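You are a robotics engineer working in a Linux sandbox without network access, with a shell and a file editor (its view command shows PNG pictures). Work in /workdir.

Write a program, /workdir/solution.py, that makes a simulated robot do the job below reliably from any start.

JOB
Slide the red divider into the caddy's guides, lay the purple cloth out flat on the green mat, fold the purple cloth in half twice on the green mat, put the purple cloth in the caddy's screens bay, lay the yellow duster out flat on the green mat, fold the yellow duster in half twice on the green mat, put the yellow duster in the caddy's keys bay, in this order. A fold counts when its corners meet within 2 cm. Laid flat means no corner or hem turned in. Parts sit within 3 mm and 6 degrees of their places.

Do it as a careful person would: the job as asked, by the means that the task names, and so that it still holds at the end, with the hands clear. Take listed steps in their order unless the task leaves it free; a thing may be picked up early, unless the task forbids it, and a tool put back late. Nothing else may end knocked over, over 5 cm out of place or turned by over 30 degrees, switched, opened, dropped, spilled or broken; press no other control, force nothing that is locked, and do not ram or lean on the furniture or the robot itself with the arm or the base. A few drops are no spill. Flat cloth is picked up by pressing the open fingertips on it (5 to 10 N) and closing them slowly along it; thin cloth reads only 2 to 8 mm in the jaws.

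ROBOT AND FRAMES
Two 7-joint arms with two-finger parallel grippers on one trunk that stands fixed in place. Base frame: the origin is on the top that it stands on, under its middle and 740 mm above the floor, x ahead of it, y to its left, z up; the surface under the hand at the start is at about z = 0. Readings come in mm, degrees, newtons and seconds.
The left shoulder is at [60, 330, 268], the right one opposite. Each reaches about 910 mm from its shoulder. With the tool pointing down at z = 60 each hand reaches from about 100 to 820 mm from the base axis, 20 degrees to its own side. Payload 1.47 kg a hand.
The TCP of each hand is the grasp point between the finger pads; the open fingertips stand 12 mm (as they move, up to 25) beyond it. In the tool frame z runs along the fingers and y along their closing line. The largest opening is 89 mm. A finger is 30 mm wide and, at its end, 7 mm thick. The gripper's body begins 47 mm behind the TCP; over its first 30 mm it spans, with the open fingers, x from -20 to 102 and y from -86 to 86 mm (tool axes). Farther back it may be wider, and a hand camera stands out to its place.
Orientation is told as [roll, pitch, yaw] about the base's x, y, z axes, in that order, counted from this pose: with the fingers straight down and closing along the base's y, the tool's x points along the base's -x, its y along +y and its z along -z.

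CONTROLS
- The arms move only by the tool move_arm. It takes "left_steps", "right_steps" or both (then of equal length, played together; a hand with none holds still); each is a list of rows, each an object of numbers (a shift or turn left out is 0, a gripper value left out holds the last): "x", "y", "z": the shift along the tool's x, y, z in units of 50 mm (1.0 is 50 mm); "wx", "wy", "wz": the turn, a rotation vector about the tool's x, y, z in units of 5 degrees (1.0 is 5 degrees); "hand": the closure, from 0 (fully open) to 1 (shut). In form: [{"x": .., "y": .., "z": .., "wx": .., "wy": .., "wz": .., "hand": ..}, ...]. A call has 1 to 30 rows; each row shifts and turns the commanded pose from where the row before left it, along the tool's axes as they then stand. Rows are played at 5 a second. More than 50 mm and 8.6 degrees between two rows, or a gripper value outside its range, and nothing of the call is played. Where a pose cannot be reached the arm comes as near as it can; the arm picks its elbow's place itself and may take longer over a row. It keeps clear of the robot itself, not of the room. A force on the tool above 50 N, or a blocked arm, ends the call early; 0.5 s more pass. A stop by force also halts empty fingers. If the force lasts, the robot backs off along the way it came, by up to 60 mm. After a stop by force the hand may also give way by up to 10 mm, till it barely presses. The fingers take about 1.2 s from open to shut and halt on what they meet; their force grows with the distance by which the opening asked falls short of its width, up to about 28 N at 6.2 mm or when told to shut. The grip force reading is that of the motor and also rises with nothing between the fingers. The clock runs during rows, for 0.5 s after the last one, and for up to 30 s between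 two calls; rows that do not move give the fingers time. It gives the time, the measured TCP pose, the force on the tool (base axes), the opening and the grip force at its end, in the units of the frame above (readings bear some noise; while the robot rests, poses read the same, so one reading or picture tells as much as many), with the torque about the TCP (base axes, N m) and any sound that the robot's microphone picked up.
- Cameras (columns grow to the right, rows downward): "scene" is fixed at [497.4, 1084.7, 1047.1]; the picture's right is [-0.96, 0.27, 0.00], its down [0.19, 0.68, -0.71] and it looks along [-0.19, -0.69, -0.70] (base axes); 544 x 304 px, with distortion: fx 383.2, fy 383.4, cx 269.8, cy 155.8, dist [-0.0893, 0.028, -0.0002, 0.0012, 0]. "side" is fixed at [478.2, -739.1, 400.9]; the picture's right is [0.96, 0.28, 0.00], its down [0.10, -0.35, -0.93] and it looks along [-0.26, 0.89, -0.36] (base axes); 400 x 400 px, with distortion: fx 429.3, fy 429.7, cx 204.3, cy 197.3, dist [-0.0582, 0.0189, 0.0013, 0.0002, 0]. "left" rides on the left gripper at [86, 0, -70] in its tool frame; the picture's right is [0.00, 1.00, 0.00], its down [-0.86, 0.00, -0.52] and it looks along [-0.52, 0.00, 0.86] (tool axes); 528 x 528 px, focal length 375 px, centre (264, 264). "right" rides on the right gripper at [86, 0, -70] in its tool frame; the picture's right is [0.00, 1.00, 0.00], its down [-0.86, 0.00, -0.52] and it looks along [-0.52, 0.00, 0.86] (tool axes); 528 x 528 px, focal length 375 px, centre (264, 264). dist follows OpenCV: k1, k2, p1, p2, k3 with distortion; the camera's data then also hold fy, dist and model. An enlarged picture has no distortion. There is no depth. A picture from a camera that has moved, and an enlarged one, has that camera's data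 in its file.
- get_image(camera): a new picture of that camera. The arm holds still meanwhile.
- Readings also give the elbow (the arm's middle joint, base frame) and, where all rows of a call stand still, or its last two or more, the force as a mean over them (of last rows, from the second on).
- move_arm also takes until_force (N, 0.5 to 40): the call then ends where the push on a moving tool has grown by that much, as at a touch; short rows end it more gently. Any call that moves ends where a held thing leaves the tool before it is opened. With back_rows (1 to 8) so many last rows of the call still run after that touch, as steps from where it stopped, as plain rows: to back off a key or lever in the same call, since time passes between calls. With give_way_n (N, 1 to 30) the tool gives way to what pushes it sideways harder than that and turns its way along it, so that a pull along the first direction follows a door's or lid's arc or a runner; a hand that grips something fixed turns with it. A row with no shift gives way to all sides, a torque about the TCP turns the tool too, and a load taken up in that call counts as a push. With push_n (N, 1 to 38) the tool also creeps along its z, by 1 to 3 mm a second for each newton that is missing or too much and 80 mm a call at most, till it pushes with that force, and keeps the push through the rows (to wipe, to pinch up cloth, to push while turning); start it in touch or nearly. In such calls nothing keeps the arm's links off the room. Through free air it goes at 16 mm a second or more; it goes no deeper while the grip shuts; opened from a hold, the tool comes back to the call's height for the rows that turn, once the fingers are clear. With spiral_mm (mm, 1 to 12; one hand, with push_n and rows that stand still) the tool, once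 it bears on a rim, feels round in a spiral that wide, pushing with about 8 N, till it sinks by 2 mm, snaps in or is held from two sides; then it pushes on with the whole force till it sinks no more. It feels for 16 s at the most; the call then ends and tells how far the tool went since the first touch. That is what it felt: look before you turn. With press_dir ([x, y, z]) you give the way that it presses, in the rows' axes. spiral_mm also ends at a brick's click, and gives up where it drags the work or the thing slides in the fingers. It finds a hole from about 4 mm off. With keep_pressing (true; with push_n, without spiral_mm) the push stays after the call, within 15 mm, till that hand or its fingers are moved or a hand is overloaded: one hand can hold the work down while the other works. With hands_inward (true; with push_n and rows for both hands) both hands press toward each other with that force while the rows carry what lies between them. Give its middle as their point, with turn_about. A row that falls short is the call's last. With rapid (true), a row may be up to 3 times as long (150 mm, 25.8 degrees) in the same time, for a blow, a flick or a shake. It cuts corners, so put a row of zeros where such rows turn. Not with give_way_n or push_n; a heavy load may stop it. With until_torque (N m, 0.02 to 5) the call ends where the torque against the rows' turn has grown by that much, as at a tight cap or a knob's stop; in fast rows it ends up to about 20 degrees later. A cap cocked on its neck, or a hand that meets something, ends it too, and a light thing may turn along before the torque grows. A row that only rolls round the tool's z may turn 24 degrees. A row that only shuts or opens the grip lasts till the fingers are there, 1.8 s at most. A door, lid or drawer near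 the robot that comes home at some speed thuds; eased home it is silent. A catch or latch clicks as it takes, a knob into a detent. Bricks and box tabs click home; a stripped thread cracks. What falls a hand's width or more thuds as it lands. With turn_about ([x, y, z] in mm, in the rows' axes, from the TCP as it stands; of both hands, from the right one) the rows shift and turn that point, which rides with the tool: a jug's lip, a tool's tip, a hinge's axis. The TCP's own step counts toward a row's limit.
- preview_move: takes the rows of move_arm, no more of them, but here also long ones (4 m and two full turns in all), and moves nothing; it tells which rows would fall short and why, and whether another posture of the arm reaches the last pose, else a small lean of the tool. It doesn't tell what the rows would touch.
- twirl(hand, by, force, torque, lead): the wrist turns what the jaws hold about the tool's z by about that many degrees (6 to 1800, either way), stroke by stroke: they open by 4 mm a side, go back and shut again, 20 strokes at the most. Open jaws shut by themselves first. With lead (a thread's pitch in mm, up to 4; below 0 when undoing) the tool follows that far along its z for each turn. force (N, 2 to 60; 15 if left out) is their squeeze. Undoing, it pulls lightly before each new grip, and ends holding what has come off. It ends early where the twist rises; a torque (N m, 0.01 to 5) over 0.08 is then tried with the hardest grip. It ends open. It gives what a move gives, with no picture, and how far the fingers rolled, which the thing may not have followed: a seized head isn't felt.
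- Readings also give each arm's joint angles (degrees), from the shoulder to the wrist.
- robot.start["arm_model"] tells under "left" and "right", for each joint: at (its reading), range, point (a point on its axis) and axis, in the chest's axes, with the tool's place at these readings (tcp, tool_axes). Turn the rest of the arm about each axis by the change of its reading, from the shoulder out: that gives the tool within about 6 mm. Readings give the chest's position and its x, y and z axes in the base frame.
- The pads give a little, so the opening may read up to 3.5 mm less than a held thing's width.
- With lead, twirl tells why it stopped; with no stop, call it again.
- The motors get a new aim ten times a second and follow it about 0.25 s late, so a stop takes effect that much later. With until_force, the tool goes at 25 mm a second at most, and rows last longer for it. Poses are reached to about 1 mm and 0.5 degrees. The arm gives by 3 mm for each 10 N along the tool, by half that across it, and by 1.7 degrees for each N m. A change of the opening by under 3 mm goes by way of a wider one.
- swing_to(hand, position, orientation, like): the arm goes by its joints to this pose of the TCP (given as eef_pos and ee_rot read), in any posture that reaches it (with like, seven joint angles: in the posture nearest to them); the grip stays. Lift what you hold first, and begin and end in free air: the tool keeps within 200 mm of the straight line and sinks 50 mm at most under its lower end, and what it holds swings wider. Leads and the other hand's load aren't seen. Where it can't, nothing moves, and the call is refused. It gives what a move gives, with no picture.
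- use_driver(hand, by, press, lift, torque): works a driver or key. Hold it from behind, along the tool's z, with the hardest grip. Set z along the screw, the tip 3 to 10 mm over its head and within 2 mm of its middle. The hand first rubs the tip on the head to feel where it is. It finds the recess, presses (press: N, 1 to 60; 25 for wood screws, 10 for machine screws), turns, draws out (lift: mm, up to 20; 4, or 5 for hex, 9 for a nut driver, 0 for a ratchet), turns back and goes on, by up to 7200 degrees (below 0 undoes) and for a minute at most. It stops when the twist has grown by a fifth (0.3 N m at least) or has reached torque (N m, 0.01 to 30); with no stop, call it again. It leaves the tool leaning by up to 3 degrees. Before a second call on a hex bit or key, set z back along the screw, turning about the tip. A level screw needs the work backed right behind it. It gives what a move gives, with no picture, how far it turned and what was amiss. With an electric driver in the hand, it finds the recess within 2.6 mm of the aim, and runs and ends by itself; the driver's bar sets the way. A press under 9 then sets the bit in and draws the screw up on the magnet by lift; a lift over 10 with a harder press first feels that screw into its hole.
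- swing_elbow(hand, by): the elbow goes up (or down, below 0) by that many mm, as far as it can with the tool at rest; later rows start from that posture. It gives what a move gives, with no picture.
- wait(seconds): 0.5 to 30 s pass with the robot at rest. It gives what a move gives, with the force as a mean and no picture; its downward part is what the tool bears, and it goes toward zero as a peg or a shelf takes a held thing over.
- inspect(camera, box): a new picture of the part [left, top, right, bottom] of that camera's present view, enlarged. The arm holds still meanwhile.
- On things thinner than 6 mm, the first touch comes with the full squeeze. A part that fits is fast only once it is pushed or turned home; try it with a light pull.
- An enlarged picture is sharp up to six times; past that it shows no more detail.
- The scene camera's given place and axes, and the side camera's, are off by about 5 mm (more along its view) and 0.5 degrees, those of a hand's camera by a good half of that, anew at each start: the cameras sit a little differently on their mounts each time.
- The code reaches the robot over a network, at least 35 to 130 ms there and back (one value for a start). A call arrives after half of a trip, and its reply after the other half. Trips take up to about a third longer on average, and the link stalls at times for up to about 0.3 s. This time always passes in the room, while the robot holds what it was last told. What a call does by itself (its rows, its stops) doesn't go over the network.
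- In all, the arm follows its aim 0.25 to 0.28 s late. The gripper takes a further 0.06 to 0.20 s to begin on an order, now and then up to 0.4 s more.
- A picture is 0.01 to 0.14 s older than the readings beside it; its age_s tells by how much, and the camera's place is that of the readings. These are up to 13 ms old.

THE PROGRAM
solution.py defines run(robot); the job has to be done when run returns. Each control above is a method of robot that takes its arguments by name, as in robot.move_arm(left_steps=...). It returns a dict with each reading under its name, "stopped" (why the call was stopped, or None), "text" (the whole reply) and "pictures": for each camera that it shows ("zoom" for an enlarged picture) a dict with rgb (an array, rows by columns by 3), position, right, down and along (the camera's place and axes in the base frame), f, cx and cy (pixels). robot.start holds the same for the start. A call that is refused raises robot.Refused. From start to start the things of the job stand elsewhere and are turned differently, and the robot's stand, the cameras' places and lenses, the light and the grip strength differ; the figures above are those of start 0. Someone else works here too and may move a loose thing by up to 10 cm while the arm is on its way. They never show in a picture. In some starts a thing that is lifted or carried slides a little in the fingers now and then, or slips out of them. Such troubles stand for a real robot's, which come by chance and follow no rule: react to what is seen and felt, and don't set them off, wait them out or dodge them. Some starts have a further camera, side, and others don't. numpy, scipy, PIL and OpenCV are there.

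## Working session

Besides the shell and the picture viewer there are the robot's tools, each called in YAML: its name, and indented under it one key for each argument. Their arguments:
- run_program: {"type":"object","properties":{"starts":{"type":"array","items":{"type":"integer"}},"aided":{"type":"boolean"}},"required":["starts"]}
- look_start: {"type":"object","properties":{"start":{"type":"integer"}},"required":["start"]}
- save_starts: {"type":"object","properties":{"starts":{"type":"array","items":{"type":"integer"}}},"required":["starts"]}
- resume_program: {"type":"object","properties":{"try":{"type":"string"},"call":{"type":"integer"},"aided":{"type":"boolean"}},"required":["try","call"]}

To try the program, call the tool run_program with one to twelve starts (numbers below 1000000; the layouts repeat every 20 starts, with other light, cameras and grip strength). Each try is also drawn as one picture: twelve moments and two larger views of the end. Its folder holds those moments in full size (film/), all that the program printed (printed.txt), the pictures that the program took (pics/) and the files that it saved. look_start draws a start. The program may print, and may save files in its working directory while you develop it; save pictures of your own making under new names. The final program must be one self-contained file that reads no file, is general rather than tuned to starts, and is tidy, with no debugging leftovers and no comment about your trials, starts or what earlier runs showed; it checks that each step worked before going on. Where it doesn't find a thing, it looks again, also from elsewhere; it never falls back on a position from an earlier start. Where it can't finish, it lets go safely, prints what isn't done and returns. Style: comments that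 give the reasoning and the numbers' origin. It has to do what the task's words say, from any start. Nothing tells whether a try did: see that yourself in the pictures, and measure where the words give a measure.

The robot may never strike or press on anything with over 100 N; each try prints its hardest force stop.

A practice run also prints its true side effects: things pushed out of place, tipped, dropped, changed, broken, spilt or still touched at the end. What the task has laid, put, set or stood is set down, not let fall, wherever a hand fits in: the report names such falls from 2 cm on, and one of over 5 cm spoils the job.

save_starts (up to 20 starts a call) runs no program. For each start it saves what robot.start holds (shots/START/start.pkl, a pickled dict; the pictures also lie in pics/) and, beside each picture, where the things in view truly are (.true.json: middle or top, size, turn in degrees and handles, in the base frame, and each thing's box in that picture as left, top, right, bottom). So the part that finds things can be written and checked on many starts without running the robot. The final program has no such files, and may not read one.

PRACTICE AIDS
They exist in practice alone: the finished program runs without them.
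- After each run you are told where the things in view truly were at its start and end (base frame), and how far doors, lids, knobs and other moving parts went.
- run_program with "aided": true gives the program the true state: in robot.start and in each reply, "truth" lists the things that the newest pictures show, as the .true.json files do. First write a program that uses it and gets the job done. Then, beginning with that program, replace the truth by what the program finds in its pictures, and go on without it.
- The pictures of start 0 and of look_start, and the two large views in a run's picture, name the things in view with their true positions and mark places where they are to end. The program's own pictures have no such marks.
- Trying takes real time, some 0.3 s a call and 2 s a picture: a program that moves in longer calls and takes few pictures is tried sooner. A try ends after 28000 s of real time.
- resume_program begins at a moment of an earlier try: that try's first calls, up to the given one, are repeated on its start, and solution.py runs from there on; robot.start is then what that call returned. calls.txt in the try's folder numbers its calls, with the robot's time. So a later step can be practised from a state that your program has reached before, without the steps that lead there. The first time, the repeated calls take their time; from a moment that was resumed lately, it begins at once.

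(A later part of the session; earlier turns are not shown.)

View /workdir/tmp/m.png

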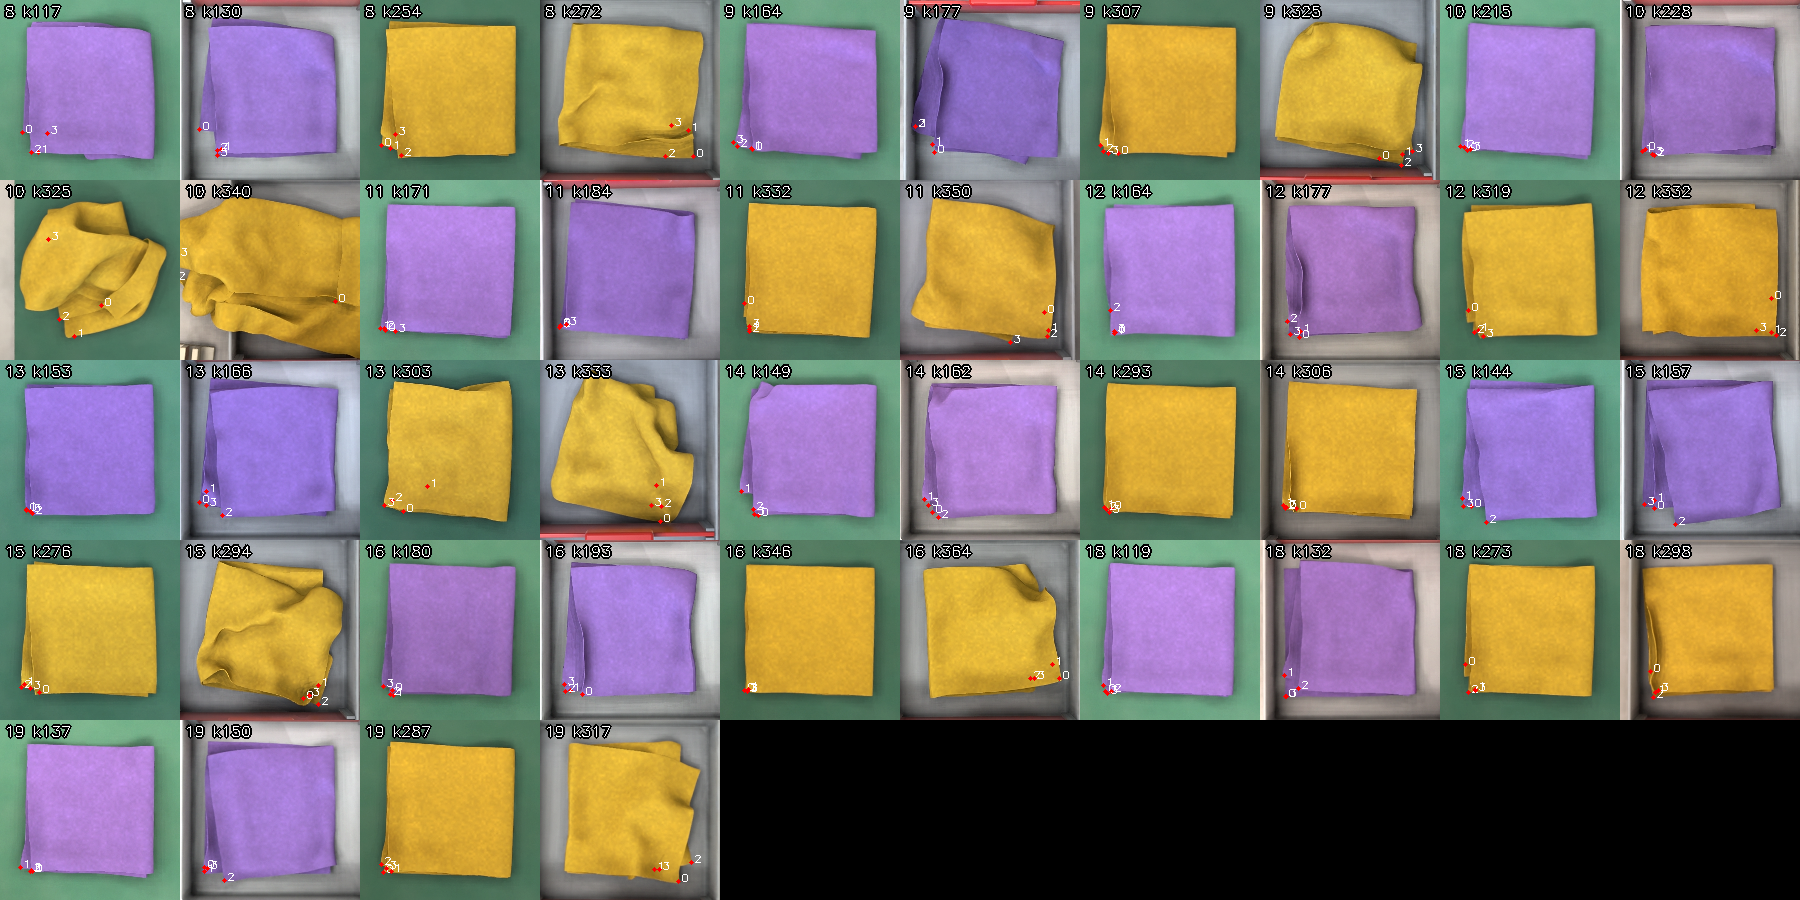

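```bash
cd /workdir && wc -l src/*.py && cat src/p0*.py src/p1*.py
```

```text
  111 src/p0.py
  126 src/p1.py
  148 src/p2.py
   84 src/p3.py
  111 src/p4.py
  264 src/p5.py
  453 src/p6.py
   17 src/p7.py
 1314 total
"""Fit the divider into the caddy, then spread, fold and stow both cloths.

Everything is found with the two hand cameras, which are first calibrated on
the edges of the mat.  Each step is checked by touch or by sight and is done
again if it has not worked.  Lengths are in mm, angles in degrees, forces in N.
"""
import itertools
from collections import namedtuple

import cv2
import numpy as np
from scipy.ndimage import gaussian_filter1d, maximum_filter1d
from scipy.optimize import least_squares
from scipy.spatial import cKDTree
from scipy.spatial.transform import Rotation

# The robot, from its description.
HANDS = ("left", "right")
OTHER = {"left": "right", "right": "left"}
SIDE = {"left": 1.0, "right": -1.0}
SHOULDER = {hand: np.array([60.0, 330.0 * SIDE[hand]]) for hand in HANDS}
TOOL_DOWN = np.diag([-1.0, 1.0, -1.0])
CAMERA_IN_TOOL = np.array([86.0, 0.0, -70.0])
WIDE_OPEN = 89.0
FINGERTIP = 25.0  # beyond the TCP, with the fingers less than half open
NEAREST_REACH = 198.0  # nearer to the shoulder, an upright hand meets its own arm

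# The things of the job, measured in hand camera pictures.
MAT_TOP = 2.0
CADDY_SIZE = np.array([360.0, 180.0])
CADDY_FLOOR, CADDY_RIM, GUIDE_TOP = 4.0, 45.0, 43.0
GUIDE_SPAN = 164.5  # between the middles of the two pairs of ribs
# The divider as two boxes (middle, size) about the middle of its lower edge.
DIVIDER_PLATE = np.array([[0, 0, 20.0], [171.0, 3.5, 40.0]])
DIVIDER_TAB = np.array([[0, 0, 49.0], [59.0, 11.5, 16.0]])
STAND_SIZE = np.array([120.0, 44.0])
CLOTH_SIDE = 252.0
CLOTH_LAYER = 1.5


class Unfinished(Exception):
    """A step cannot be completed; the message says why."""


# ------------------------------------------------------------------ geometry

def length(v):
    return float(np.linalg.norm(v))


def unit(v):
    return np.asarray(v, float) / (length(v) + 1e-12)


def heading(v):
    return float(np.degrees(np.arctan2(v[1], v[0])))


def toward(angle):
    return np.array([np.cos(np.radians(angle)), np.sin(np.radians(angle))])


def perp(v):
    return np.array([-v[1], v[0]])


def at(xy, z):
    return np.array([xy[0], xy[1], z], float)


def nearest(angle, to, period=360.0):
    """The equivalent of an angle that lies nearest to another one."""
    return to + (angle - to + period / 2) % period - period / 2


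def turned(vector):
    """The matrix of a rotation vector."""
    return Rotation.from_rotvec(vector, degrees=True).as_matrix()


def area(outline):
    return cv2.contourArea(outline.astype(np.float32))


class Rect(namedtuple("Rect", "middle angle size")):
    """A rectangle on the table; size[0] runs along angle."""

    @classmethod
    def around(cls, points):
        middle, size, angle = cv2.minAreaRect(np.asarray(points, np.float32))
        if size[0] < size[1]:
            size, angle = size[::-1], angle + 90
        return cls(np.array(middle), angle, np.array(size))

    @property
    def axes(self):
        return np.array([toward(self.angle), toward(self.angle + 90)])

    @property
    def corners(self):
        return self.middle + np.array([[1, 1], [-1, 1], [-1, -1], [1, -1]]) * self.size / 2 @ self.axes

    def outside(self, points):
        """How far points lie outside the rectangle (negative: inside)."""
        return (np.abs((points - self.middle) @ self.axes.T) - self.size / 2).max(-1)


# The table in front of the robot, as far as the hands reach; things beyond it are not the job's.
WORKPLACE = Rect(np.array([370.0, 60.0]), 0.0, np.array([620.0, 1280.0]))


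# ---------------------------------------------------------------------- arms

# A waypoint of one hand; what is left out stays as it was.  lean is the way
# (x, y) that the wrist stands off the TCP, with the angle as its length.
Way = namedtuple("Way", "place yaw lean gap z rows", defaults=(None,) * 5 + (1,))
UPRIGHT = (0.0, 0.0)


def tool_axes(yaw, lean):
    return turned([-lean[1], lean[0], 0]) @ turned([0, 0, yaw]) @ TOOL_DOWN


def yaw_and_lean(axes):
    up = -axes[:, 2]
    lean = unit(up[:2]) * np.degrees(np.arccos(np.clip(up[2], -1, 1)))
    return heading(-(turned([lean[1], -lean[0], 0]) @ axes)[:, 0]), lean


def easy_yaw(hand, place):
    """The yaw at which the wrist is in the middle of its 350 degrees of travel."""
    return heading(np.asarray(place)[:2] - SHOULDER[hand]) - 180


class Arms:
    """Moves the hands through waypoints given in the base frame."""

    def __init__(self, robot):
        self.robot = robot
        self.reply = robot.start
        self.aim = {hand: self.measured(hand) for hand in HANDS}

    def frame(self, hand):
        """The measured place and axes of the tool."""
        turn = Rotation.from_euler("xyz", self.reply[hand + "_ee_rot"], degrees=True)
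        return np.array(self.reply[hand + "_eef_pos"], float), turn.as_matrix() @ TOOL_DOWN

    def measured(self, hand):
        place, axes = self.frame(hand)
        yaw, lean = yaw_and_lean(axes)
        return np.array([*place, nearest(yaw, easy_yaw(hand, place)), *lean])

    def place(self, hand):
        return self.aim[hand][:3].copy()

    def yaw(self, hand):
        return self.aim[hand][3]

    def gap(self, hand):
        return self.reply[hand + "_opening"]

    def force(self, hand):
        return np.array(self.reply[hand + "_contact_force"])

    def rows(self, paths, step, turn):
        """Cut the hands' paths into rows of at most that step and turn."""
        paths = {hand: [path] if isinstance(path, Way) else path for hand, path in paths.items()}
        now = {hand: self.aim[hand].copy() for hand in paths}
        rows = {hand: [] for hand in paths}
        for ways in itertools.zip_longest(*paths.values(), fillvalue=Way()):
            goals, count = [], 1
            for hand, way in zip(paths, ways):
                goal = now[hand].copy()
                for first, value in ((0, way.place), (2, way.z), (3, way.yaw), (4, way.lean)):
                    if value is not None:
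                        goal[first:first + np.size(value)] = value
                change = goal - now[hand]
                count = int(np.ceil(max(count, way.rows, length(change[:3]) / step, length(change[3:]) / turn)))
                goals.append(goal)
            for hand, way, goal in zip(paths, ways, goals):
                poses = np.linspace(now[hand], goal, count + 1)
                for a, b in zip(poses, poses[1:]):
                    axes = tool_axes(a[3], a[4:])
                    shift = axes.T @ (b - a)[:3]
                    spin = Rotation.from_matrix(axes.T @ tool_axes(b[3], b[4:])).as_rotvec(degrees=True)
                    row = dict(zip(("x", "y", "z", "wx", "wy", "wz"), map(float, [*shift / 50, *spin / 5])))
                    if way.gap is not None:
                        row["hand"] = float(np.clip(1 - way.gap / WIDE_OPEN, 0, 1))
                    rows[hand].append(row)
                now[hand] = goal
        return rows, now

    def can(self, paths):
        """Whether the arms reach all these waypoints."""
        rows, _ = self.rows(paths, 400, 60)
        try:
            reply = self.robot.preview_move(**{hand + "_steps": r[:30] for hand, r in rows.items()})
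        except self.robot.Refused:
            return False
        if "fall short" in reply["text"]: log("   preview", len(next(iter(rows.values()))), reply["text"][:250].replace("\n", " | "))  # DEV
        return "fall short" not in reply["text"]

    def go(self, paths, step=45.0, turn=8.0, rest=0, **options):
        """Follow the paths, then stand for rest rows.  False if they were cut short."""
        rows, goals = self.rows(paths, step, turn)
        rows = {hand: r + [{"x": 0.0}] * rest for hand, r in rows.items()}
        for first in range(0, max(map(len, rows.values())), 30):
            steps = {hand + "_steps": r[first:first + 30] for hand, r in rows.items()}
            self.reply = self.robot.move_arm(**steps, **options)
            log_move(self, steps, goals, options)  # DEV
            if self.reply["stopped"]:
                break
        arrived = not self.reply["stopped"]
        for hand, goal in goals.items():
            # Rows go on from the last aim, unless the arm did not get there.
            seen = self.measured(hand)
            if "push_n" in options:
                goal[2] = seen[2]
            lack = length(seen[:3] - goal[:3]) - 0.3 * length(self.force(hand))  # it gives 3 mm for 10 N
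            if self.reply["stopped"] or lack > 8:
                goal, arrived = seen, False
            elif rest and lack > 1.5:
                goal[:3] = seen[:3]
            self.aim[hand] = goal
        return arrived

    def settle(self, hand, spot, yaw):
        """Stand a hand upright over a spot more exactly than one move does (1 mm, 0.5
        degrees), by adding to its aim what it is seen to lack."""
        for _ in range(3):
            seen = self.measured(hand)
            if length(seen[:2] - spot) < 0.45 and length(seen[3:] - (yaw, 0, 0)) < 0.3:
                return
            self.aim[hand] = seen
            self.go({hand: Way(spot, yaw, UPRIGHT)}, step=10, rest=1)
```

```bash
cd /workdir && cat src/p6*.py
```

```text
# ------------------------------------------------------------------- a cloth

OPT = dict(lean=35.0, bite=28.0, heap=26.0, bite1=26.0, bite2=35.0, bite4=23.0, inset0=12, turn=70, slide=1.3, tilt=2.0, force=10, force2=10, iron_tilt=1.5, iron_n=5, irons=(0.25, 0.06, 0.44), flap=27, past=9, inset1=22, taut=1, flip=0, smfirst=1, grip2=48, lead=4, lead4=2, irons2=(0.5, 0.12, 0.88), lean2=35, arc=(0.37, 0.24, 0), arc2=(0.46, 0.34, 0), tries=7, again=1, peek=1)  # DEV


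def fingertips(xy, z, yaw, lean=UPRIGHT, gap=None, rows=1):
    """The waypoint that puts the fingertips, not the TCP, at a place."""
    return Way(at(xy, z) - tool_axes(yaw, lean)[:, 2] * FINGERTIP, yaw, lean, gap, None, rows)


def jaws_along(direction, near):
    """The yaw, near another, at which the fingers close along a direction."""
    return nearest(heading(direction) + 90, near, 180)


def clearance(grips):
    """The room between the two hands; grips maps each to (spot, yaw).  Seen from above, a hand
    lies within 55 mm of its axis, its two knuckles and a point toward its camera."""
    cores = [spot + np.array([[0, 0], [0, 31], [0, -31], [-72, 0]]) @ [toward(yaw), toward(yaw + 90)]
             for spot, yaw in grips.values()]
    return cKDTree(cores[0]).query(cores[1])[0].min() - 2 * 55


def within_travel(hand, spot, yaw):
    return np.clip(yaw, easy_yaw(hand, spot) - 166, easy_yaw(hand, spot) + 166)


class Cloth:
    """Spreads, folds and stows one cloth."""

    INSET = 22  # from a corner to the middle of a finger, which is 30 mm wide
    # Laying hanging cloth down: (distance before the end, height) as shares of its
    # length.  The hands run ahead of the slack, so the cloth is always drawn straight.
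    LAYING = ((1.12, 1.04), (0.92, 0.84), (0.68, 0.65), (0.4, 0.39), (0.16, 0.13), (0.0, 0.0))
    # Drawing the packet over the rim: (distance past the bay's middle, height) of the fingertips.
    STOWING = ((-112, 130), (-60, 95), (-20, 60), (14, 42), (38, 14))

    def __init__(self, bench, colour, name):
        self.bench, self.arms, self.eyes = bench, bench.arms, bench.eyes
        self.colour, self.name = colour, name
        self.ahead, self.left = bench.mat.axes
        self.home = bench.mat.middle + 31 * self.ahead - 24 * self.left
        self.apart = {hand: heading(self.ahead) - 180 + 90 * SIDE[hand] for hand in HANDS}  # yaws with the cameras outward
        self.bite = {}
        self.last_seen = None

    # Seeing

    def shape_in(self, picture, layers=1):
        z = MAT_TOP + 1 + CLOTH_LAYER * layers
        blobs = picture.blobs(self.colour, z, 4000)
        return Shape(picture, blobs[0], z) if blobs else None

    def find(self, spot, layers=1):
        """The cloth's shape from straight above, wherever it lies."""
        def from_above(spot):
            hand = self.bench.hand_for(spot)
            self.eyes.go_to(hand, at(spot, 430), nearest(self.bench.mat.angle, easy_yaw(hand, spot), 90))
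            return self.shape_in(self.eyes.snap(hand, at(spot, 0), 440 if layers < 4 else 260), layers)

        for place in self.bench.sightings(self.colour, 4000, spot):
            for _ in range(3):
                shape = from_above(place)
                if shape is None:
                    break
                if shape.whole and length(shape.middle - place) < 80:
                    tlog(self.colour)  # DEV
                    log("SHAPE k%03d cover" % CALLS[0], shape.cover, "corners", shape.corners.round().astype(int).tolist(), "sides", shape.sides(), "missing", shape.missing(), "crooked", shape.crooked())  # DEV
                    self.last_seen = shape.middle
                    return shape
                place = shape.middle
        raise Unfinished(f"the {self.name} is not to be seen")

    # Working with the fingertips

    def approach(self, hand, spot, yaw, lean, gap):
        """The way to a spot on the table, ending just over it."""
        height = max(self.arms.place(hand)[2] - FINGERTIP, 75)
        return [Way(z=height + FINGERTIP), fingertips(spot, min(height, 110), yaw, lean, gap),
                fingertips(spot, 18, yaw, lean, gap, 3)]

    def stroke(self, strokes, forces, lead=0.0):
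        """Press the fingertips on the cloth and take their gap through some stages, each with its
        force.  strokes maps a hand to (pin, outward, yaw, tilt, gaps): the inner finger stays at
        pin and holds the cloth, the outer one moves.  tilt lowers the outer finger by that angle."""
        arms = self.arms
        if not arms.go({hand: self.approach(hand, pin + out * gaps[0] / 2, yaw, out * tilt, gaps[0])
                        for hand, (pin, out, yaw, tilt, gaps) in strokes.items()}, rest=1):
            return False
        arms.go({hand: fingertips(pin + out * gaps[0] / 2, 7, yaw, out * tilt, rows=3)
                 for hand, (pin, out, yaw, tilt, gaps) in strokes.items()})
        for stage, force in enumerate(forces):
            paths = {}
            for hand, (_, out, _, _, gaps) in strokes.items():
                first, last = gaps[stage:stage + 2]
                start = arms.place(hand)[:2] - out * lead * (stage == 0)
                # Steps of under 3 mm would make the fingers open first.
                paths[hand] = [Way(rows=1 if stage else 6)] + [
                    Way(start + out * (gap - first) / 2, gap=gap)
                    for gap in np.linspace(first, last, int(abs(last - first) / 4) + 1)[1:]]
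            arms.go(paths, push_n=force)
        return True

    def holds(self, *hands):
        """One layer reads 1.2 mm or more, empty jaws 0.5 mm or less, the caddy's wall over 12."""
        return all(0.7 < self.arms.gap(hand) < 12 for hand in hands)

    def take(self, grips, bite, force, lead=0.0):
        """Pinch up hems; grips maps a hand to (edge, yaw).  The outer finger rides on the
        mat and pushes the edge, with all its layers, into a loop between the pads."""
        arms = self.arms
        # Cloth that lies crosswise props the jaws open, and then they hold the outer layer alone.
        for depth, thickest in ((bite, 6), (bite + 8, 6), (bite + 3, 12)):
            if not self.stroke({hand: (edge.place + edge.inward * depth, -edge.inward, yaw, OPT["tilt"], (depth + 8, depth / 2, 0))
                                for hand, (edge, yaw) in grips.items()}, (force, 6), lead):
                break
            arms.go({hand: Way(arms.place(hand) + at(2 * edge.inward, 12), gap=0) for hand, (edge, _) in grips.items()}, step=7, rest=1)
            self.bite.update(dict.fromkeys(grips, depth))
            log("TAKE", depth, {h: arms.gap(h) for h in grips})  # DEV
            grips = {hand: grip for hand, grip in grips.items() if not self.holds(hand) or arms.gap(hand) > thickest}
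            if not grips:
                return True
            self.let_go(*grips)
        return False

    def let_go(self, *hands):
        """Open a little and draw the fingers off along their own length."""
        arms = self.arms
        paths = {}
        for hand in hands:
            back = arms.place(hand) - 45 * tool_axes(arms.yaw(hand), arms.aim[hand][4:])[:, 2]
            paths[hand] = [Way(gap=arms.gap(hand) + 12), Way(back, rows=3), Way(z=max(back[2], 110))]
        arms.go(paths)

    def iron(self, grips, reach=57):
        """Stroke the cloth outward to where its edge is to be, so that what has curled over lies flat again."""
        log("IRON")  # DEV
        self.stroke({hand: (edge.place + edge.inward * reach, -edge.inward, yaw, -OPT["iron_tilt"], (4, reach))
                     for hand, (edge, yaw) in grips.items()}, [OPT["iron_n"]])
        self.arms.go({hand: Way(z=100) for hand in grips})

    # Spreading

    def lay(self, ends, yaws, way, drop, lean=0.0):
        """Lay hanging cloth down along a direction, so that the fingertips come to these ends."""
        self.lower({hand: [fingertips(spot, MAT_TOP + 9 + drop * z, within_travel(hand, spot, yaws[hand]),
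                                      self.ahead * np.interp(e, (0, 0.92), (lean, 12 * max(0, way @ self.ahead))))
                           for e, z in self.LAYING for spot in [end - drop * e * way]] for hand, end in ends.items()})
        return self.holds(*ends)

    def stretch(self, over, across, yaws):
        """Lift the cloth with both hands over a spot and pull it taut along a direction.  Returns their distance."""
        arms = self.arms
        places = [arms.place(hand)[:2] for hand in HANDS]
        middle, slack = np.mean(places, 0), length(places[0] - places[1]) - 3
        swing = nearest(heading(places[0] - places[1]) - heading(across), 0)
        arms.go({hand: [Way(at(middle + (over - middle) * f + SIDE[hand] * slack / 2 * toward(heading(across) + swing * (1 - f)),
                               100 + 220 * min(1, 1.5 * f)), np.interp(f, (0, 1), (arms.yaw(hand), yaws[hand])), UPRIGHT)
                        for f in np.linspace(0, 1, 5)] for hand in HANDS}, step=40, rest=1)
        return self.tauten()

    def tauten(self):
        """Move the hands apart until the cloth between them pulls.  Returns their distance, less the overrun."""
        arms = self.arms
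        middle = (arms.place("left") + arms.place("right")) / 2
        if self.holds(*HANDS):
            arms.go({hand: Way(middle + 170 * unit(arms.place(hand) - middle)) for hand in HANDS}, step=3, until_force=2)
        log("SPAN", length(arms.place("left") - arms.place("right")) - 5, arms.gap("left"), arms.gap("right"))  # DEV
        return min(length(arms.place("left") - arms.place("right")) - 5, 310)

    def draw_out(self, hand, yaw):
        """Let the cloth hang free from one hand and draw it across the mat, to the near left."""
        way = toward(heading(self.left) + 35)
        end = self.home + 45 * self.left + 150 * way
        start = end - 380 * way
        self.arms.go({hand: [Way(z=100), Way(at((self.arms.place(hand)[:2] + self.home) / 2, 380)),
                             Way(at(start, 420), within_travel(hand, start, yaw), UPRIGHT)]}, step=35, rest=4)
        return self.holds(hand) and self.lay({hand: end}, {hand: yaw}, 1.1 * way, 310)

    def corner_grip(self, hand, shape, tip, inset, liking=None):
        """The grip (hem, yaw, way) at a tip, or None.  The camera is to stand off beyond the tip:
        then the hem runs toward the other hand without a twist when the cloth is stretched."""
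        grips = []
        for way in (1, -1):
            hem = shape.hem(tip, way, inset)
            straight = wanted = nearest(heading(hem.inward) - 90 * way, liking or easy_yaw(hand, hem.place))
            if liking and abs(wanted - liking) > 110:
                wanted = nearest(wanted, liking, 180)
            yaw = within_travel(hand, hem.place, wanted)
            hands = {hand: (hem.place + 30 * hem.inward, yaw), None: (self.arms.place(OTHER[hand])[:2], self.arms.yaw(OTHER[hand]))}
            if clearance(hands) > 15 and self.bench.free(hem.place) and self.bench.reaches(hand, hem.place):
                cost = abs(straight - (liking or straight)) / 3 + abs(yaw - wanted) - min(shape.straight(tip, way), 48)
                grips.append((cost, hem, yaw, way))
        return min(grips, key=lambda grip: grip[0])[1:] if grips else None

    def trailing(self, way):
        """The shape of the cloth that the left hand holds, and the two tips that lie farthest that way."""
        shape = self.shape_in(self.eyes.look("right", at(self.home + 70 * unit(self.ahead - self.left), 400)))
        tlog(self.colour); log("SHAPE k%03d" % CALLS[0])  # DEV
        return shape, sorted(shape.tips() if shape else [], key=lambda tip: -shape.point(tip) @ way)[:2]

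    def take_trailing(self, way):
        shape, tips = self.trailing(way)
        for tip in tips:
            liking = nearest(heading(self.arms.place("left")[:2] - shape.point(tip)), self.apart["right"])
            grip = self.corner_grip("right", shape, tip, OPT["inset0"], liking)
            log("TRAIL", grip)  # DEV
            if grip:
                return self.take({"right": grip[:2]}, OPT["bite1"], OPT["force"])
        return False

    def part_layers(self):
        """Stroke the upper layer back from the farthest tip, so that the lower one can be taken alone."""
        shape, tips = self.trailing(self.ahead)
        for tip in tips[:1]:
            log("NOTE part")  # DEV
            self.stroke({"right": (shape.point(tip), -self.ahead, self.apart["right"], 1.5, (50, 86))}, [4])
            self.arms.go({"right": Way(self.arms.place("right")[:2] - 25 * self.ahead)}, step=5, push_n=4)
            self.arms.go({"right": Way(z=100)})

    def unfurl(self, shape, skip):
        """Open the cloth.  When it is drawn along by one corner, the opposite one trails last; drawn
        by these two, a third one does.  Held by the first and the third, it hangs open."""
        hand = self.bench.hand_for(shape.middle)
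        tips = sorted(shape.tips(), key=shape.cornerlike, reverse=True)
        grips = [grip for tip in tips for grip in [self.corner_grip(hand, shape, tip, OPT["inset0"])] if grip]
        if grips:
            hem, yaw, _ = grips[skip % len(grips)]
        else:
            hem = self.bench.free_spot(shape)
            yaw = jaws_along(hem.inward, easy_yaw(hand, hem.place))
        log("DRAG", hem, yaw)  # DEV
        if not (self.take({hand: (hem, yaw)}, OPT["heap"], OPT["force"]) and self.draw_out(hand, self.apart[hand])
                and hand == "left" and self.take_trailing(0.5 * self.ahead - self.left)):
            return
        span = self.stretch(self.home + 40 * self.ahead, self.left, self.apart)
        if span > CLOTH_SIDE:
            end = self.home - 60 * self.ahead + 22 * self.left
            if not self.lay({h: end + SIDE[h] * span / 2 * self.left for h in HANDS}, self.apart, -OPT["slide"] * self.ahead, 185):
                return
            self.let_go("right")
            self.part_layers()
            if not self.take_trailing(self.ahead):
                return
            span = self.stretch(self.home, self.left, self.apart)
        # The left hand holds the upper layer's hem; turning it outward, as far as there is room, swings that layer open.
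        yaws = dict(self.apart, left=self.apart["left"] - np.interp(span, (150, 195), (0, OPT["turn"])))
        span = self.stretch(self.home, self.left, yaws)
        end = self.home + 110 * self.ahead
        self.lay({h: end + SIDE[h] * span / 2 * self.left for h in HANDS}, yaws, self.ahead, 235)

    def side_plans(self, shape):
        """Grips of both hands at the ends of a bare side, their yaws once it runs across and how
        far they are off its middle; the best come first."""
        plans = []
        for (flaw, first, last), inward in itertools.product(shape.bare_sides(), (None, *HANDS)):
            ends = {"left": (first, 1), "right": (last, -1)}
            normal = unit(perp(shape.point(last) - shape.point(first)))
            swing = nearest(heading(normal) - heading(self.ahead), 0)
            insets = {hand: next((inset for inset in range(self.INSET, 60, 6) if self.bench.reaches(hand, shape.hem(*end, inset).place + 10 * normal)), 60)
                      for hand, end in ends.items()}
            # The cameras are best turned away from each other, but the wrists' travel may forbid it.
            yaws = {hand: yaw - 180 * SIDE[hand] * (hand == inward) for hand, yaw in self.apart.items()}
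            grips = {hand: (Edge(shape.hem(*end, insets[hand]).place, normal), yaws[hand] + swing) for hand, end in ends.items()}
            if (abs(swing) < 105 and clearance({hand: (hem.place, yaw) for hand, (hem, yaw) in grips.items()}) > 14
                    and all(yaw == within_travel(hand, hem.place, yaw) and self.bench.free(hem.place) for hand, (hem, yaw) in grips.items())):
                cost = flaw + abs(swing + 20) / 8 + 4 * bool(inward) + sum(insets.values()) / 2
                plans.append((cost, grips, yaws, (insets["right"] - insets["left"]) / 2))
        return [plan[1:] for plan in sorted(plans, key=lambda plan: plan[0])[:5]]

    def lay_by_side(self, shape):
        """Lift the cloth by a side, so that it hangs open, and lay it on the mat the other way up.
        False if no side can be taken."""
        for grips, yaws, aside in self.side_plans(shape):
            if self.arms.can({hand: self.approach(hand, hem.place + 10 * hem.inward, yaw, UPRIGHT, 36)
                              for hand, (hem, yaw) in grips.items()}):
                log("PLAN", {h: (g[0].place.round().tolist(), round(g[1])) for h, g in grips.items()}, aside)  # DEV
                if self.take(grips, OPT["bite"], OPT["force"]):
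                    break
                self.let_go(*HANDS)
        else:
            return False
        span = self.stretch(self.home, self.left, yaws)
        far = self.home + CLOTH_SIDE / 2 * self.ahead
        if self.lay({hand: far - OPT["flap"] * self.ahead + (aside + SIDE[hand] * span / 2) * self.left
                     for hand in HANDS}, yaws, self.ahead, CLOTH_SIDE - 20, OPT["lean"]):
            self.let_go(*HANDS)
            self.iron_hem(Edge(far, -self.ahead))
        return True

    def iron_hem(self, middle):
        """Iron a whole hem with both hands; a part that is left standing would pull the rest up again."""
        for first in OPT["irons"]:
            self.iron({hand: (middle._replace(place=middle.place + perp(middle.inward) * CLOTH_SIDE * (share - 0.5)),
                              jaws_along(middle.inward, self.apart[hand])) for hand, share in zip(HANDS, (first, first + 0.5))})

    def smooth(self, shape):
        """Iron the hems wherever they stay short of the full square."""
        square = Rect.around(shape.outline)
        corners = square._replace(size=np.maximum(square.size - 4, CLOTH_SIDE - 4)).corners
        edges = [Edge(a + (b - a) * share, unit(perp(b - a))) for a, b in zip(corners, np.roll(corners, -1, 0))
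                 for share in np.linspace(0.06, 0.94, 7)]
        lacks = [length(shape.point(shape.index(edge.place)) - edge.place) for edge in edges]
        log("LACKS", np.array(lacks).round())  # DEV
        for lack, edge in sorted(zip(lacks, edges), key=lambda pair: -pair[0])[:4]:
            if lack > 5:
                hand = self.bench.hand_for(edge.place + 20 * edge.inward)
                self.iron({hand: (edge, jaws_along(edge.inward, easy_yaw(hand, edge.place)))})

    def lower(self, paths, step=30):
        """Follow paths that end on the table.  If the cloth leaves one hand, which stops
        the move, the other still sets it down."""
        if not self.arms.go(paths, step=step):
            self.arms.go({hand: path[-1] for hand, path in paths.items()}, step=5, until_force=8)

    def flat(self, shape, tolerance):
        return (shape.sides().min() > CLOTH_SIDE - tolerance and shape.missing().max() < tolerance
                and shape.crooked().max() < 0.8 * tolerance and self.bench.mat.outside(shape.outline).max() < 1)

    def spread(self, spot):
        """Lay the cloth out flat on the mat.  A measure that has not helped gives way to a more thorough one."""
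        smoothed = laid = unfurled = 0
        for attempt in range(OPT["tries"]):
            shape = self.find(spot)
            spot = self.home
            if self.flat(shape, 9 + 0.6 * max(0, attempt - 6)):
                log("FLAT")  # DEV
                return shape
            if shape.cover > (0.9 if laid else 0.95) and not smoothed:
                log("NOTE sm")  # DEV
                self.smooth(shape)
                smoothed += 1
            elif shape.cover > 0.55 and laid < 4 and self.lay_by_side(shape):
                smoothed, laid = 0, laid + 1
            else:
                self.unfurl(shape, unfurled // 2)
                smoothed, laid, unfurled = 0, 0, unfurled + 1
            self.let_go(*HANDS)
        raise Unfinished(f"the {self.name} does not lie flat")

    # Folding

    def arc(self, start, end, yaws, leans, shares, heights):
        """Waypoints of a fold.  The arc stays inside the half circle round the crease, so that
        the half that is carried hangs slack and does not pull at the half that lies."""
        return [fingertips(start + (end - start) * f, MAT_TOP + 8 + 3 * f + length(end - start) * np.interp(abs(f - 0.5), (0, 0.25, 0.5), heights),
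                           np.interp(f, (0, 1), yaws), leans[f > 0.5] * abs(2 * f - 1)) for f in shares]

    def neat(self, shape, size):
        """Whether the outline is a clean rectangle of that size.  A corner that misses its fellow by
        2 cm makes it 2 cm longer along the crease or 1 cm wider across it, or leaves a hem crooked."""
        excess = np.sort(shape.sides()) - np.repeat(size, 2)
        log("NEAT", excess, shape.missing().max(), shape.crooked().max())  # DEV
        return (-12 < excess.min() and np.all(excess < np.repeat(size, 2) * 0.025 + 5.5)
                and shape.missing().max() < 12 and shape.crooked().max() < 7)

    def first_fold(self, shape):
        """Both hands pinch up the middle line until the halves hang together, and lay them
        down ahead.  No hem is touched, so none curls.  Returns the strip, or None."""
        sides = {hand: shape.side_edge(shape.side_toward(SIDE[hand] * self.left)) for hand in HANDS}
        grips = {hand: (Edge(side.place + OPT["inset1"] * side.inward, np.zeros(2)), jaws_along(perp(side.inward), self.apart[hand]))
                 for hand, side in sides.items()}
        end = self.bench.mat.middle + 120 * self.ahead
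        if self.take(grips, 32, 8):
            span = length(self.arms.place("left") - self.arms.place("right"))
            self.arms.go({hand: Way(z=CLOTH_SIDE / 2 + FINGERTIP) for hand in HANDS}, step=15, rest=1)
            if OPT["taut"]: span = self.tauten()
            self.lay({hand: end + SIDE[hand] * span / 2 * self.left for hand in HANDS}, self.apart, 1.3 * self.ahead, CLOTH_SIDE / 2 - 20, OPT["lean"])
        self.let_go(*HANDS)
        strip = self.find(end - 45 * self.ahead, 2)
        log("FOLD1")  # DEV
        return strip if self.neat(strip, (CLOTH_SIDE / 2, CLOTH_SIDE)) or OPT["again"] == 1 and strip.cover < 0.56 else None

    def second_fold(self, strip):
        """The left hand carries the strip's right end over to its left end.  Two hands have no room
        there; it holds near the middle, and the cloth is stiff enough for the corners to follow.
        Returns the packet, or None."""
        arms, hand = self.arms, "left"
        self.bench.park("right")
        end = strip.side_toward(-self.left)
        share = OPT["grip2"] / 126
        hem, goal = strip.side_edge(end, share), strip.side_edge(end + 2, 1 - share)
        yaw = jaws_along(hem.inward, easy_yaw(hand, strip.middle))
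        if not self.take({hand: (hem, yaw)}, OPT["bite2"], OPT["force2"], OPT["lead"]):
            return None
        if OPT["peek"]: self.eyes.snap(hand, arms.place(hand) - (0, 0, 20), 150); tlog(self.colour); log("JAWS k%03d" % CALLS[0])  # DEV
        self.lower({hand: self.arc(arms.place(hand)[:2], goal.place + goal.inward * (self.bite[hand] + 8),
                                   (yaw, jaws_along(goal.inward, yaw)), (np.zeros(2), -goal.inward * OPT["lean2"]), (0.25, 0.5, 0.75, 1), OPT["arc2"])}, 18)
        held = self.holds(hand)
        # It is set down short of its goal.  The end lacks twice what the new crease lies off the strip's middle.
        seen = held and self.shape_in(self.eyes.look("right", at(strip.middle, 360)), 4)
        if seen:
            beyond, aside = ((seen.outline - strip.corners.mean(0)) @ np.array([goal.inward, perp(goal.inward)]).T).T
            crease = beyond[(np.abs(aside) < 50) & (np.abs(beyond) < 30)]
            lack = 2 * np.median(crease) + OPT["past"] if len(crease) else 0
            tlog(self.colour); log("NOTE lack%.0f" % lack)  # DEV
            arms.go({hand: Way(arms.place(hand)[:2] - max(lack, 0) * goal.inward)}, step=4, rest=1)
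            self.bench.park("right")
        self.let_go(hand)
        if held:
            if OPT["peek"]: self.find(strip.middle + CLOTH_SIDE / 4 * self.left, 4); log("PEEK2")  # DEV
            for share in OPT["irons2"]:
                self.iron({hand: (strip.side_edge(end + 2, share), yaw)}, self.bite[hand] + 21)
        packet = self.find(strip.middle + CLOTH_SIDE / 4 * self.left, 4)
        log("FOLD2")  # DEV
        return packet if self.neat(packet, (CLOTH_SIDE / 2, CLOTH_SIDE / 2)) or OPT["again"] == 1 and packet.cover < 0.33 else None

    # Stowing

    def stow(self, packet, end):
        """Take the packet by its thick fold, where no layer can fall open, and draw it over the rim
        into the bay at that end of the caddy, which makes all its layers trail the same way."""
        arms, bench, hand = self.arms, self.bench, "right"
        bench.park("left")
        edge = packet.side_edge(packet.side_toward(-self.left))
        # From the outer end of the caddy the camera has the divider in view.
        yaw = nearest(jaws_along(edge.inward, heading(-end * bench.caddy.axes[0])), easy_yaw(hand, packet.middle))
        if not self.take({hand: (edge, yaw)}, OPT["bite4"], 10, OPT["lead4"]):
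            return False
        start = arms.place(hand)[:2]
        arms.go({hand: [fingertips(start + edge.inward * s, z, yaw) for s, z in ((10, 50), (45, 95), (80, 170))]}, step=20)
        for _ in range(3):
            bay = bench.bay(end)
            way = toward(nearest(bay.angle + 90, heading(-edge.inward), 180)) * (-1 if OPT["flip"] else 1)
            yaw = jaws_along(way, yaw)
            arms.go({hand: fingertips(bay.middle - way * 115, 170, yaw)}, step=30, rest=2)
            if not bench.track_caddy():
                self.lower({hand: [fingertips(self.home + way * s, z, yaw) for s, z in self.STOWING]}, 12)
                self.let_go(hand)
                raise Unfinished("the caddy is not to be seen")
            tlog(self.colour); log("HANG")  # DEV
            if length(bench.bay(end).corners - bay.corners) < 16:
                break
        bay = bench.bay(end)
        if self.holds(hand):
            self.lower({hand: [fingertips(bay.middle + way * s, z, yaw) for s, z in self.STOWING]}, 12)
        self.let_go(hand)
        packet = self.find(bay.middle, 4)
        log("STOWED", bay.outside(packet.outline).max())  # DEV
        return OPT["again"] == 1 or bay.outside(packet.outline).max() < 0 and packet.sides().max() < CLOTH_SIDE / 2 + 16 and packet.cover > 0.21

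    def put_away(self, end):
        """Spread, fold and stow the cloth; whatever goes wrong, it is spread anew."""
        spot = self.bench.glimpse(self.colour, 4000, self.home)
        for _ in range(OPT["again"]):
            strip = self.first_fold(self.spread(spot))
            packet = strip and self.second_fold(strip)
            if packet and self.stow(packet, end):
                return
            spot = self.last_seen
            log("AGAIN")  # DEV
        raise Unfinished(f"the {self.name} does not stay folded")
```

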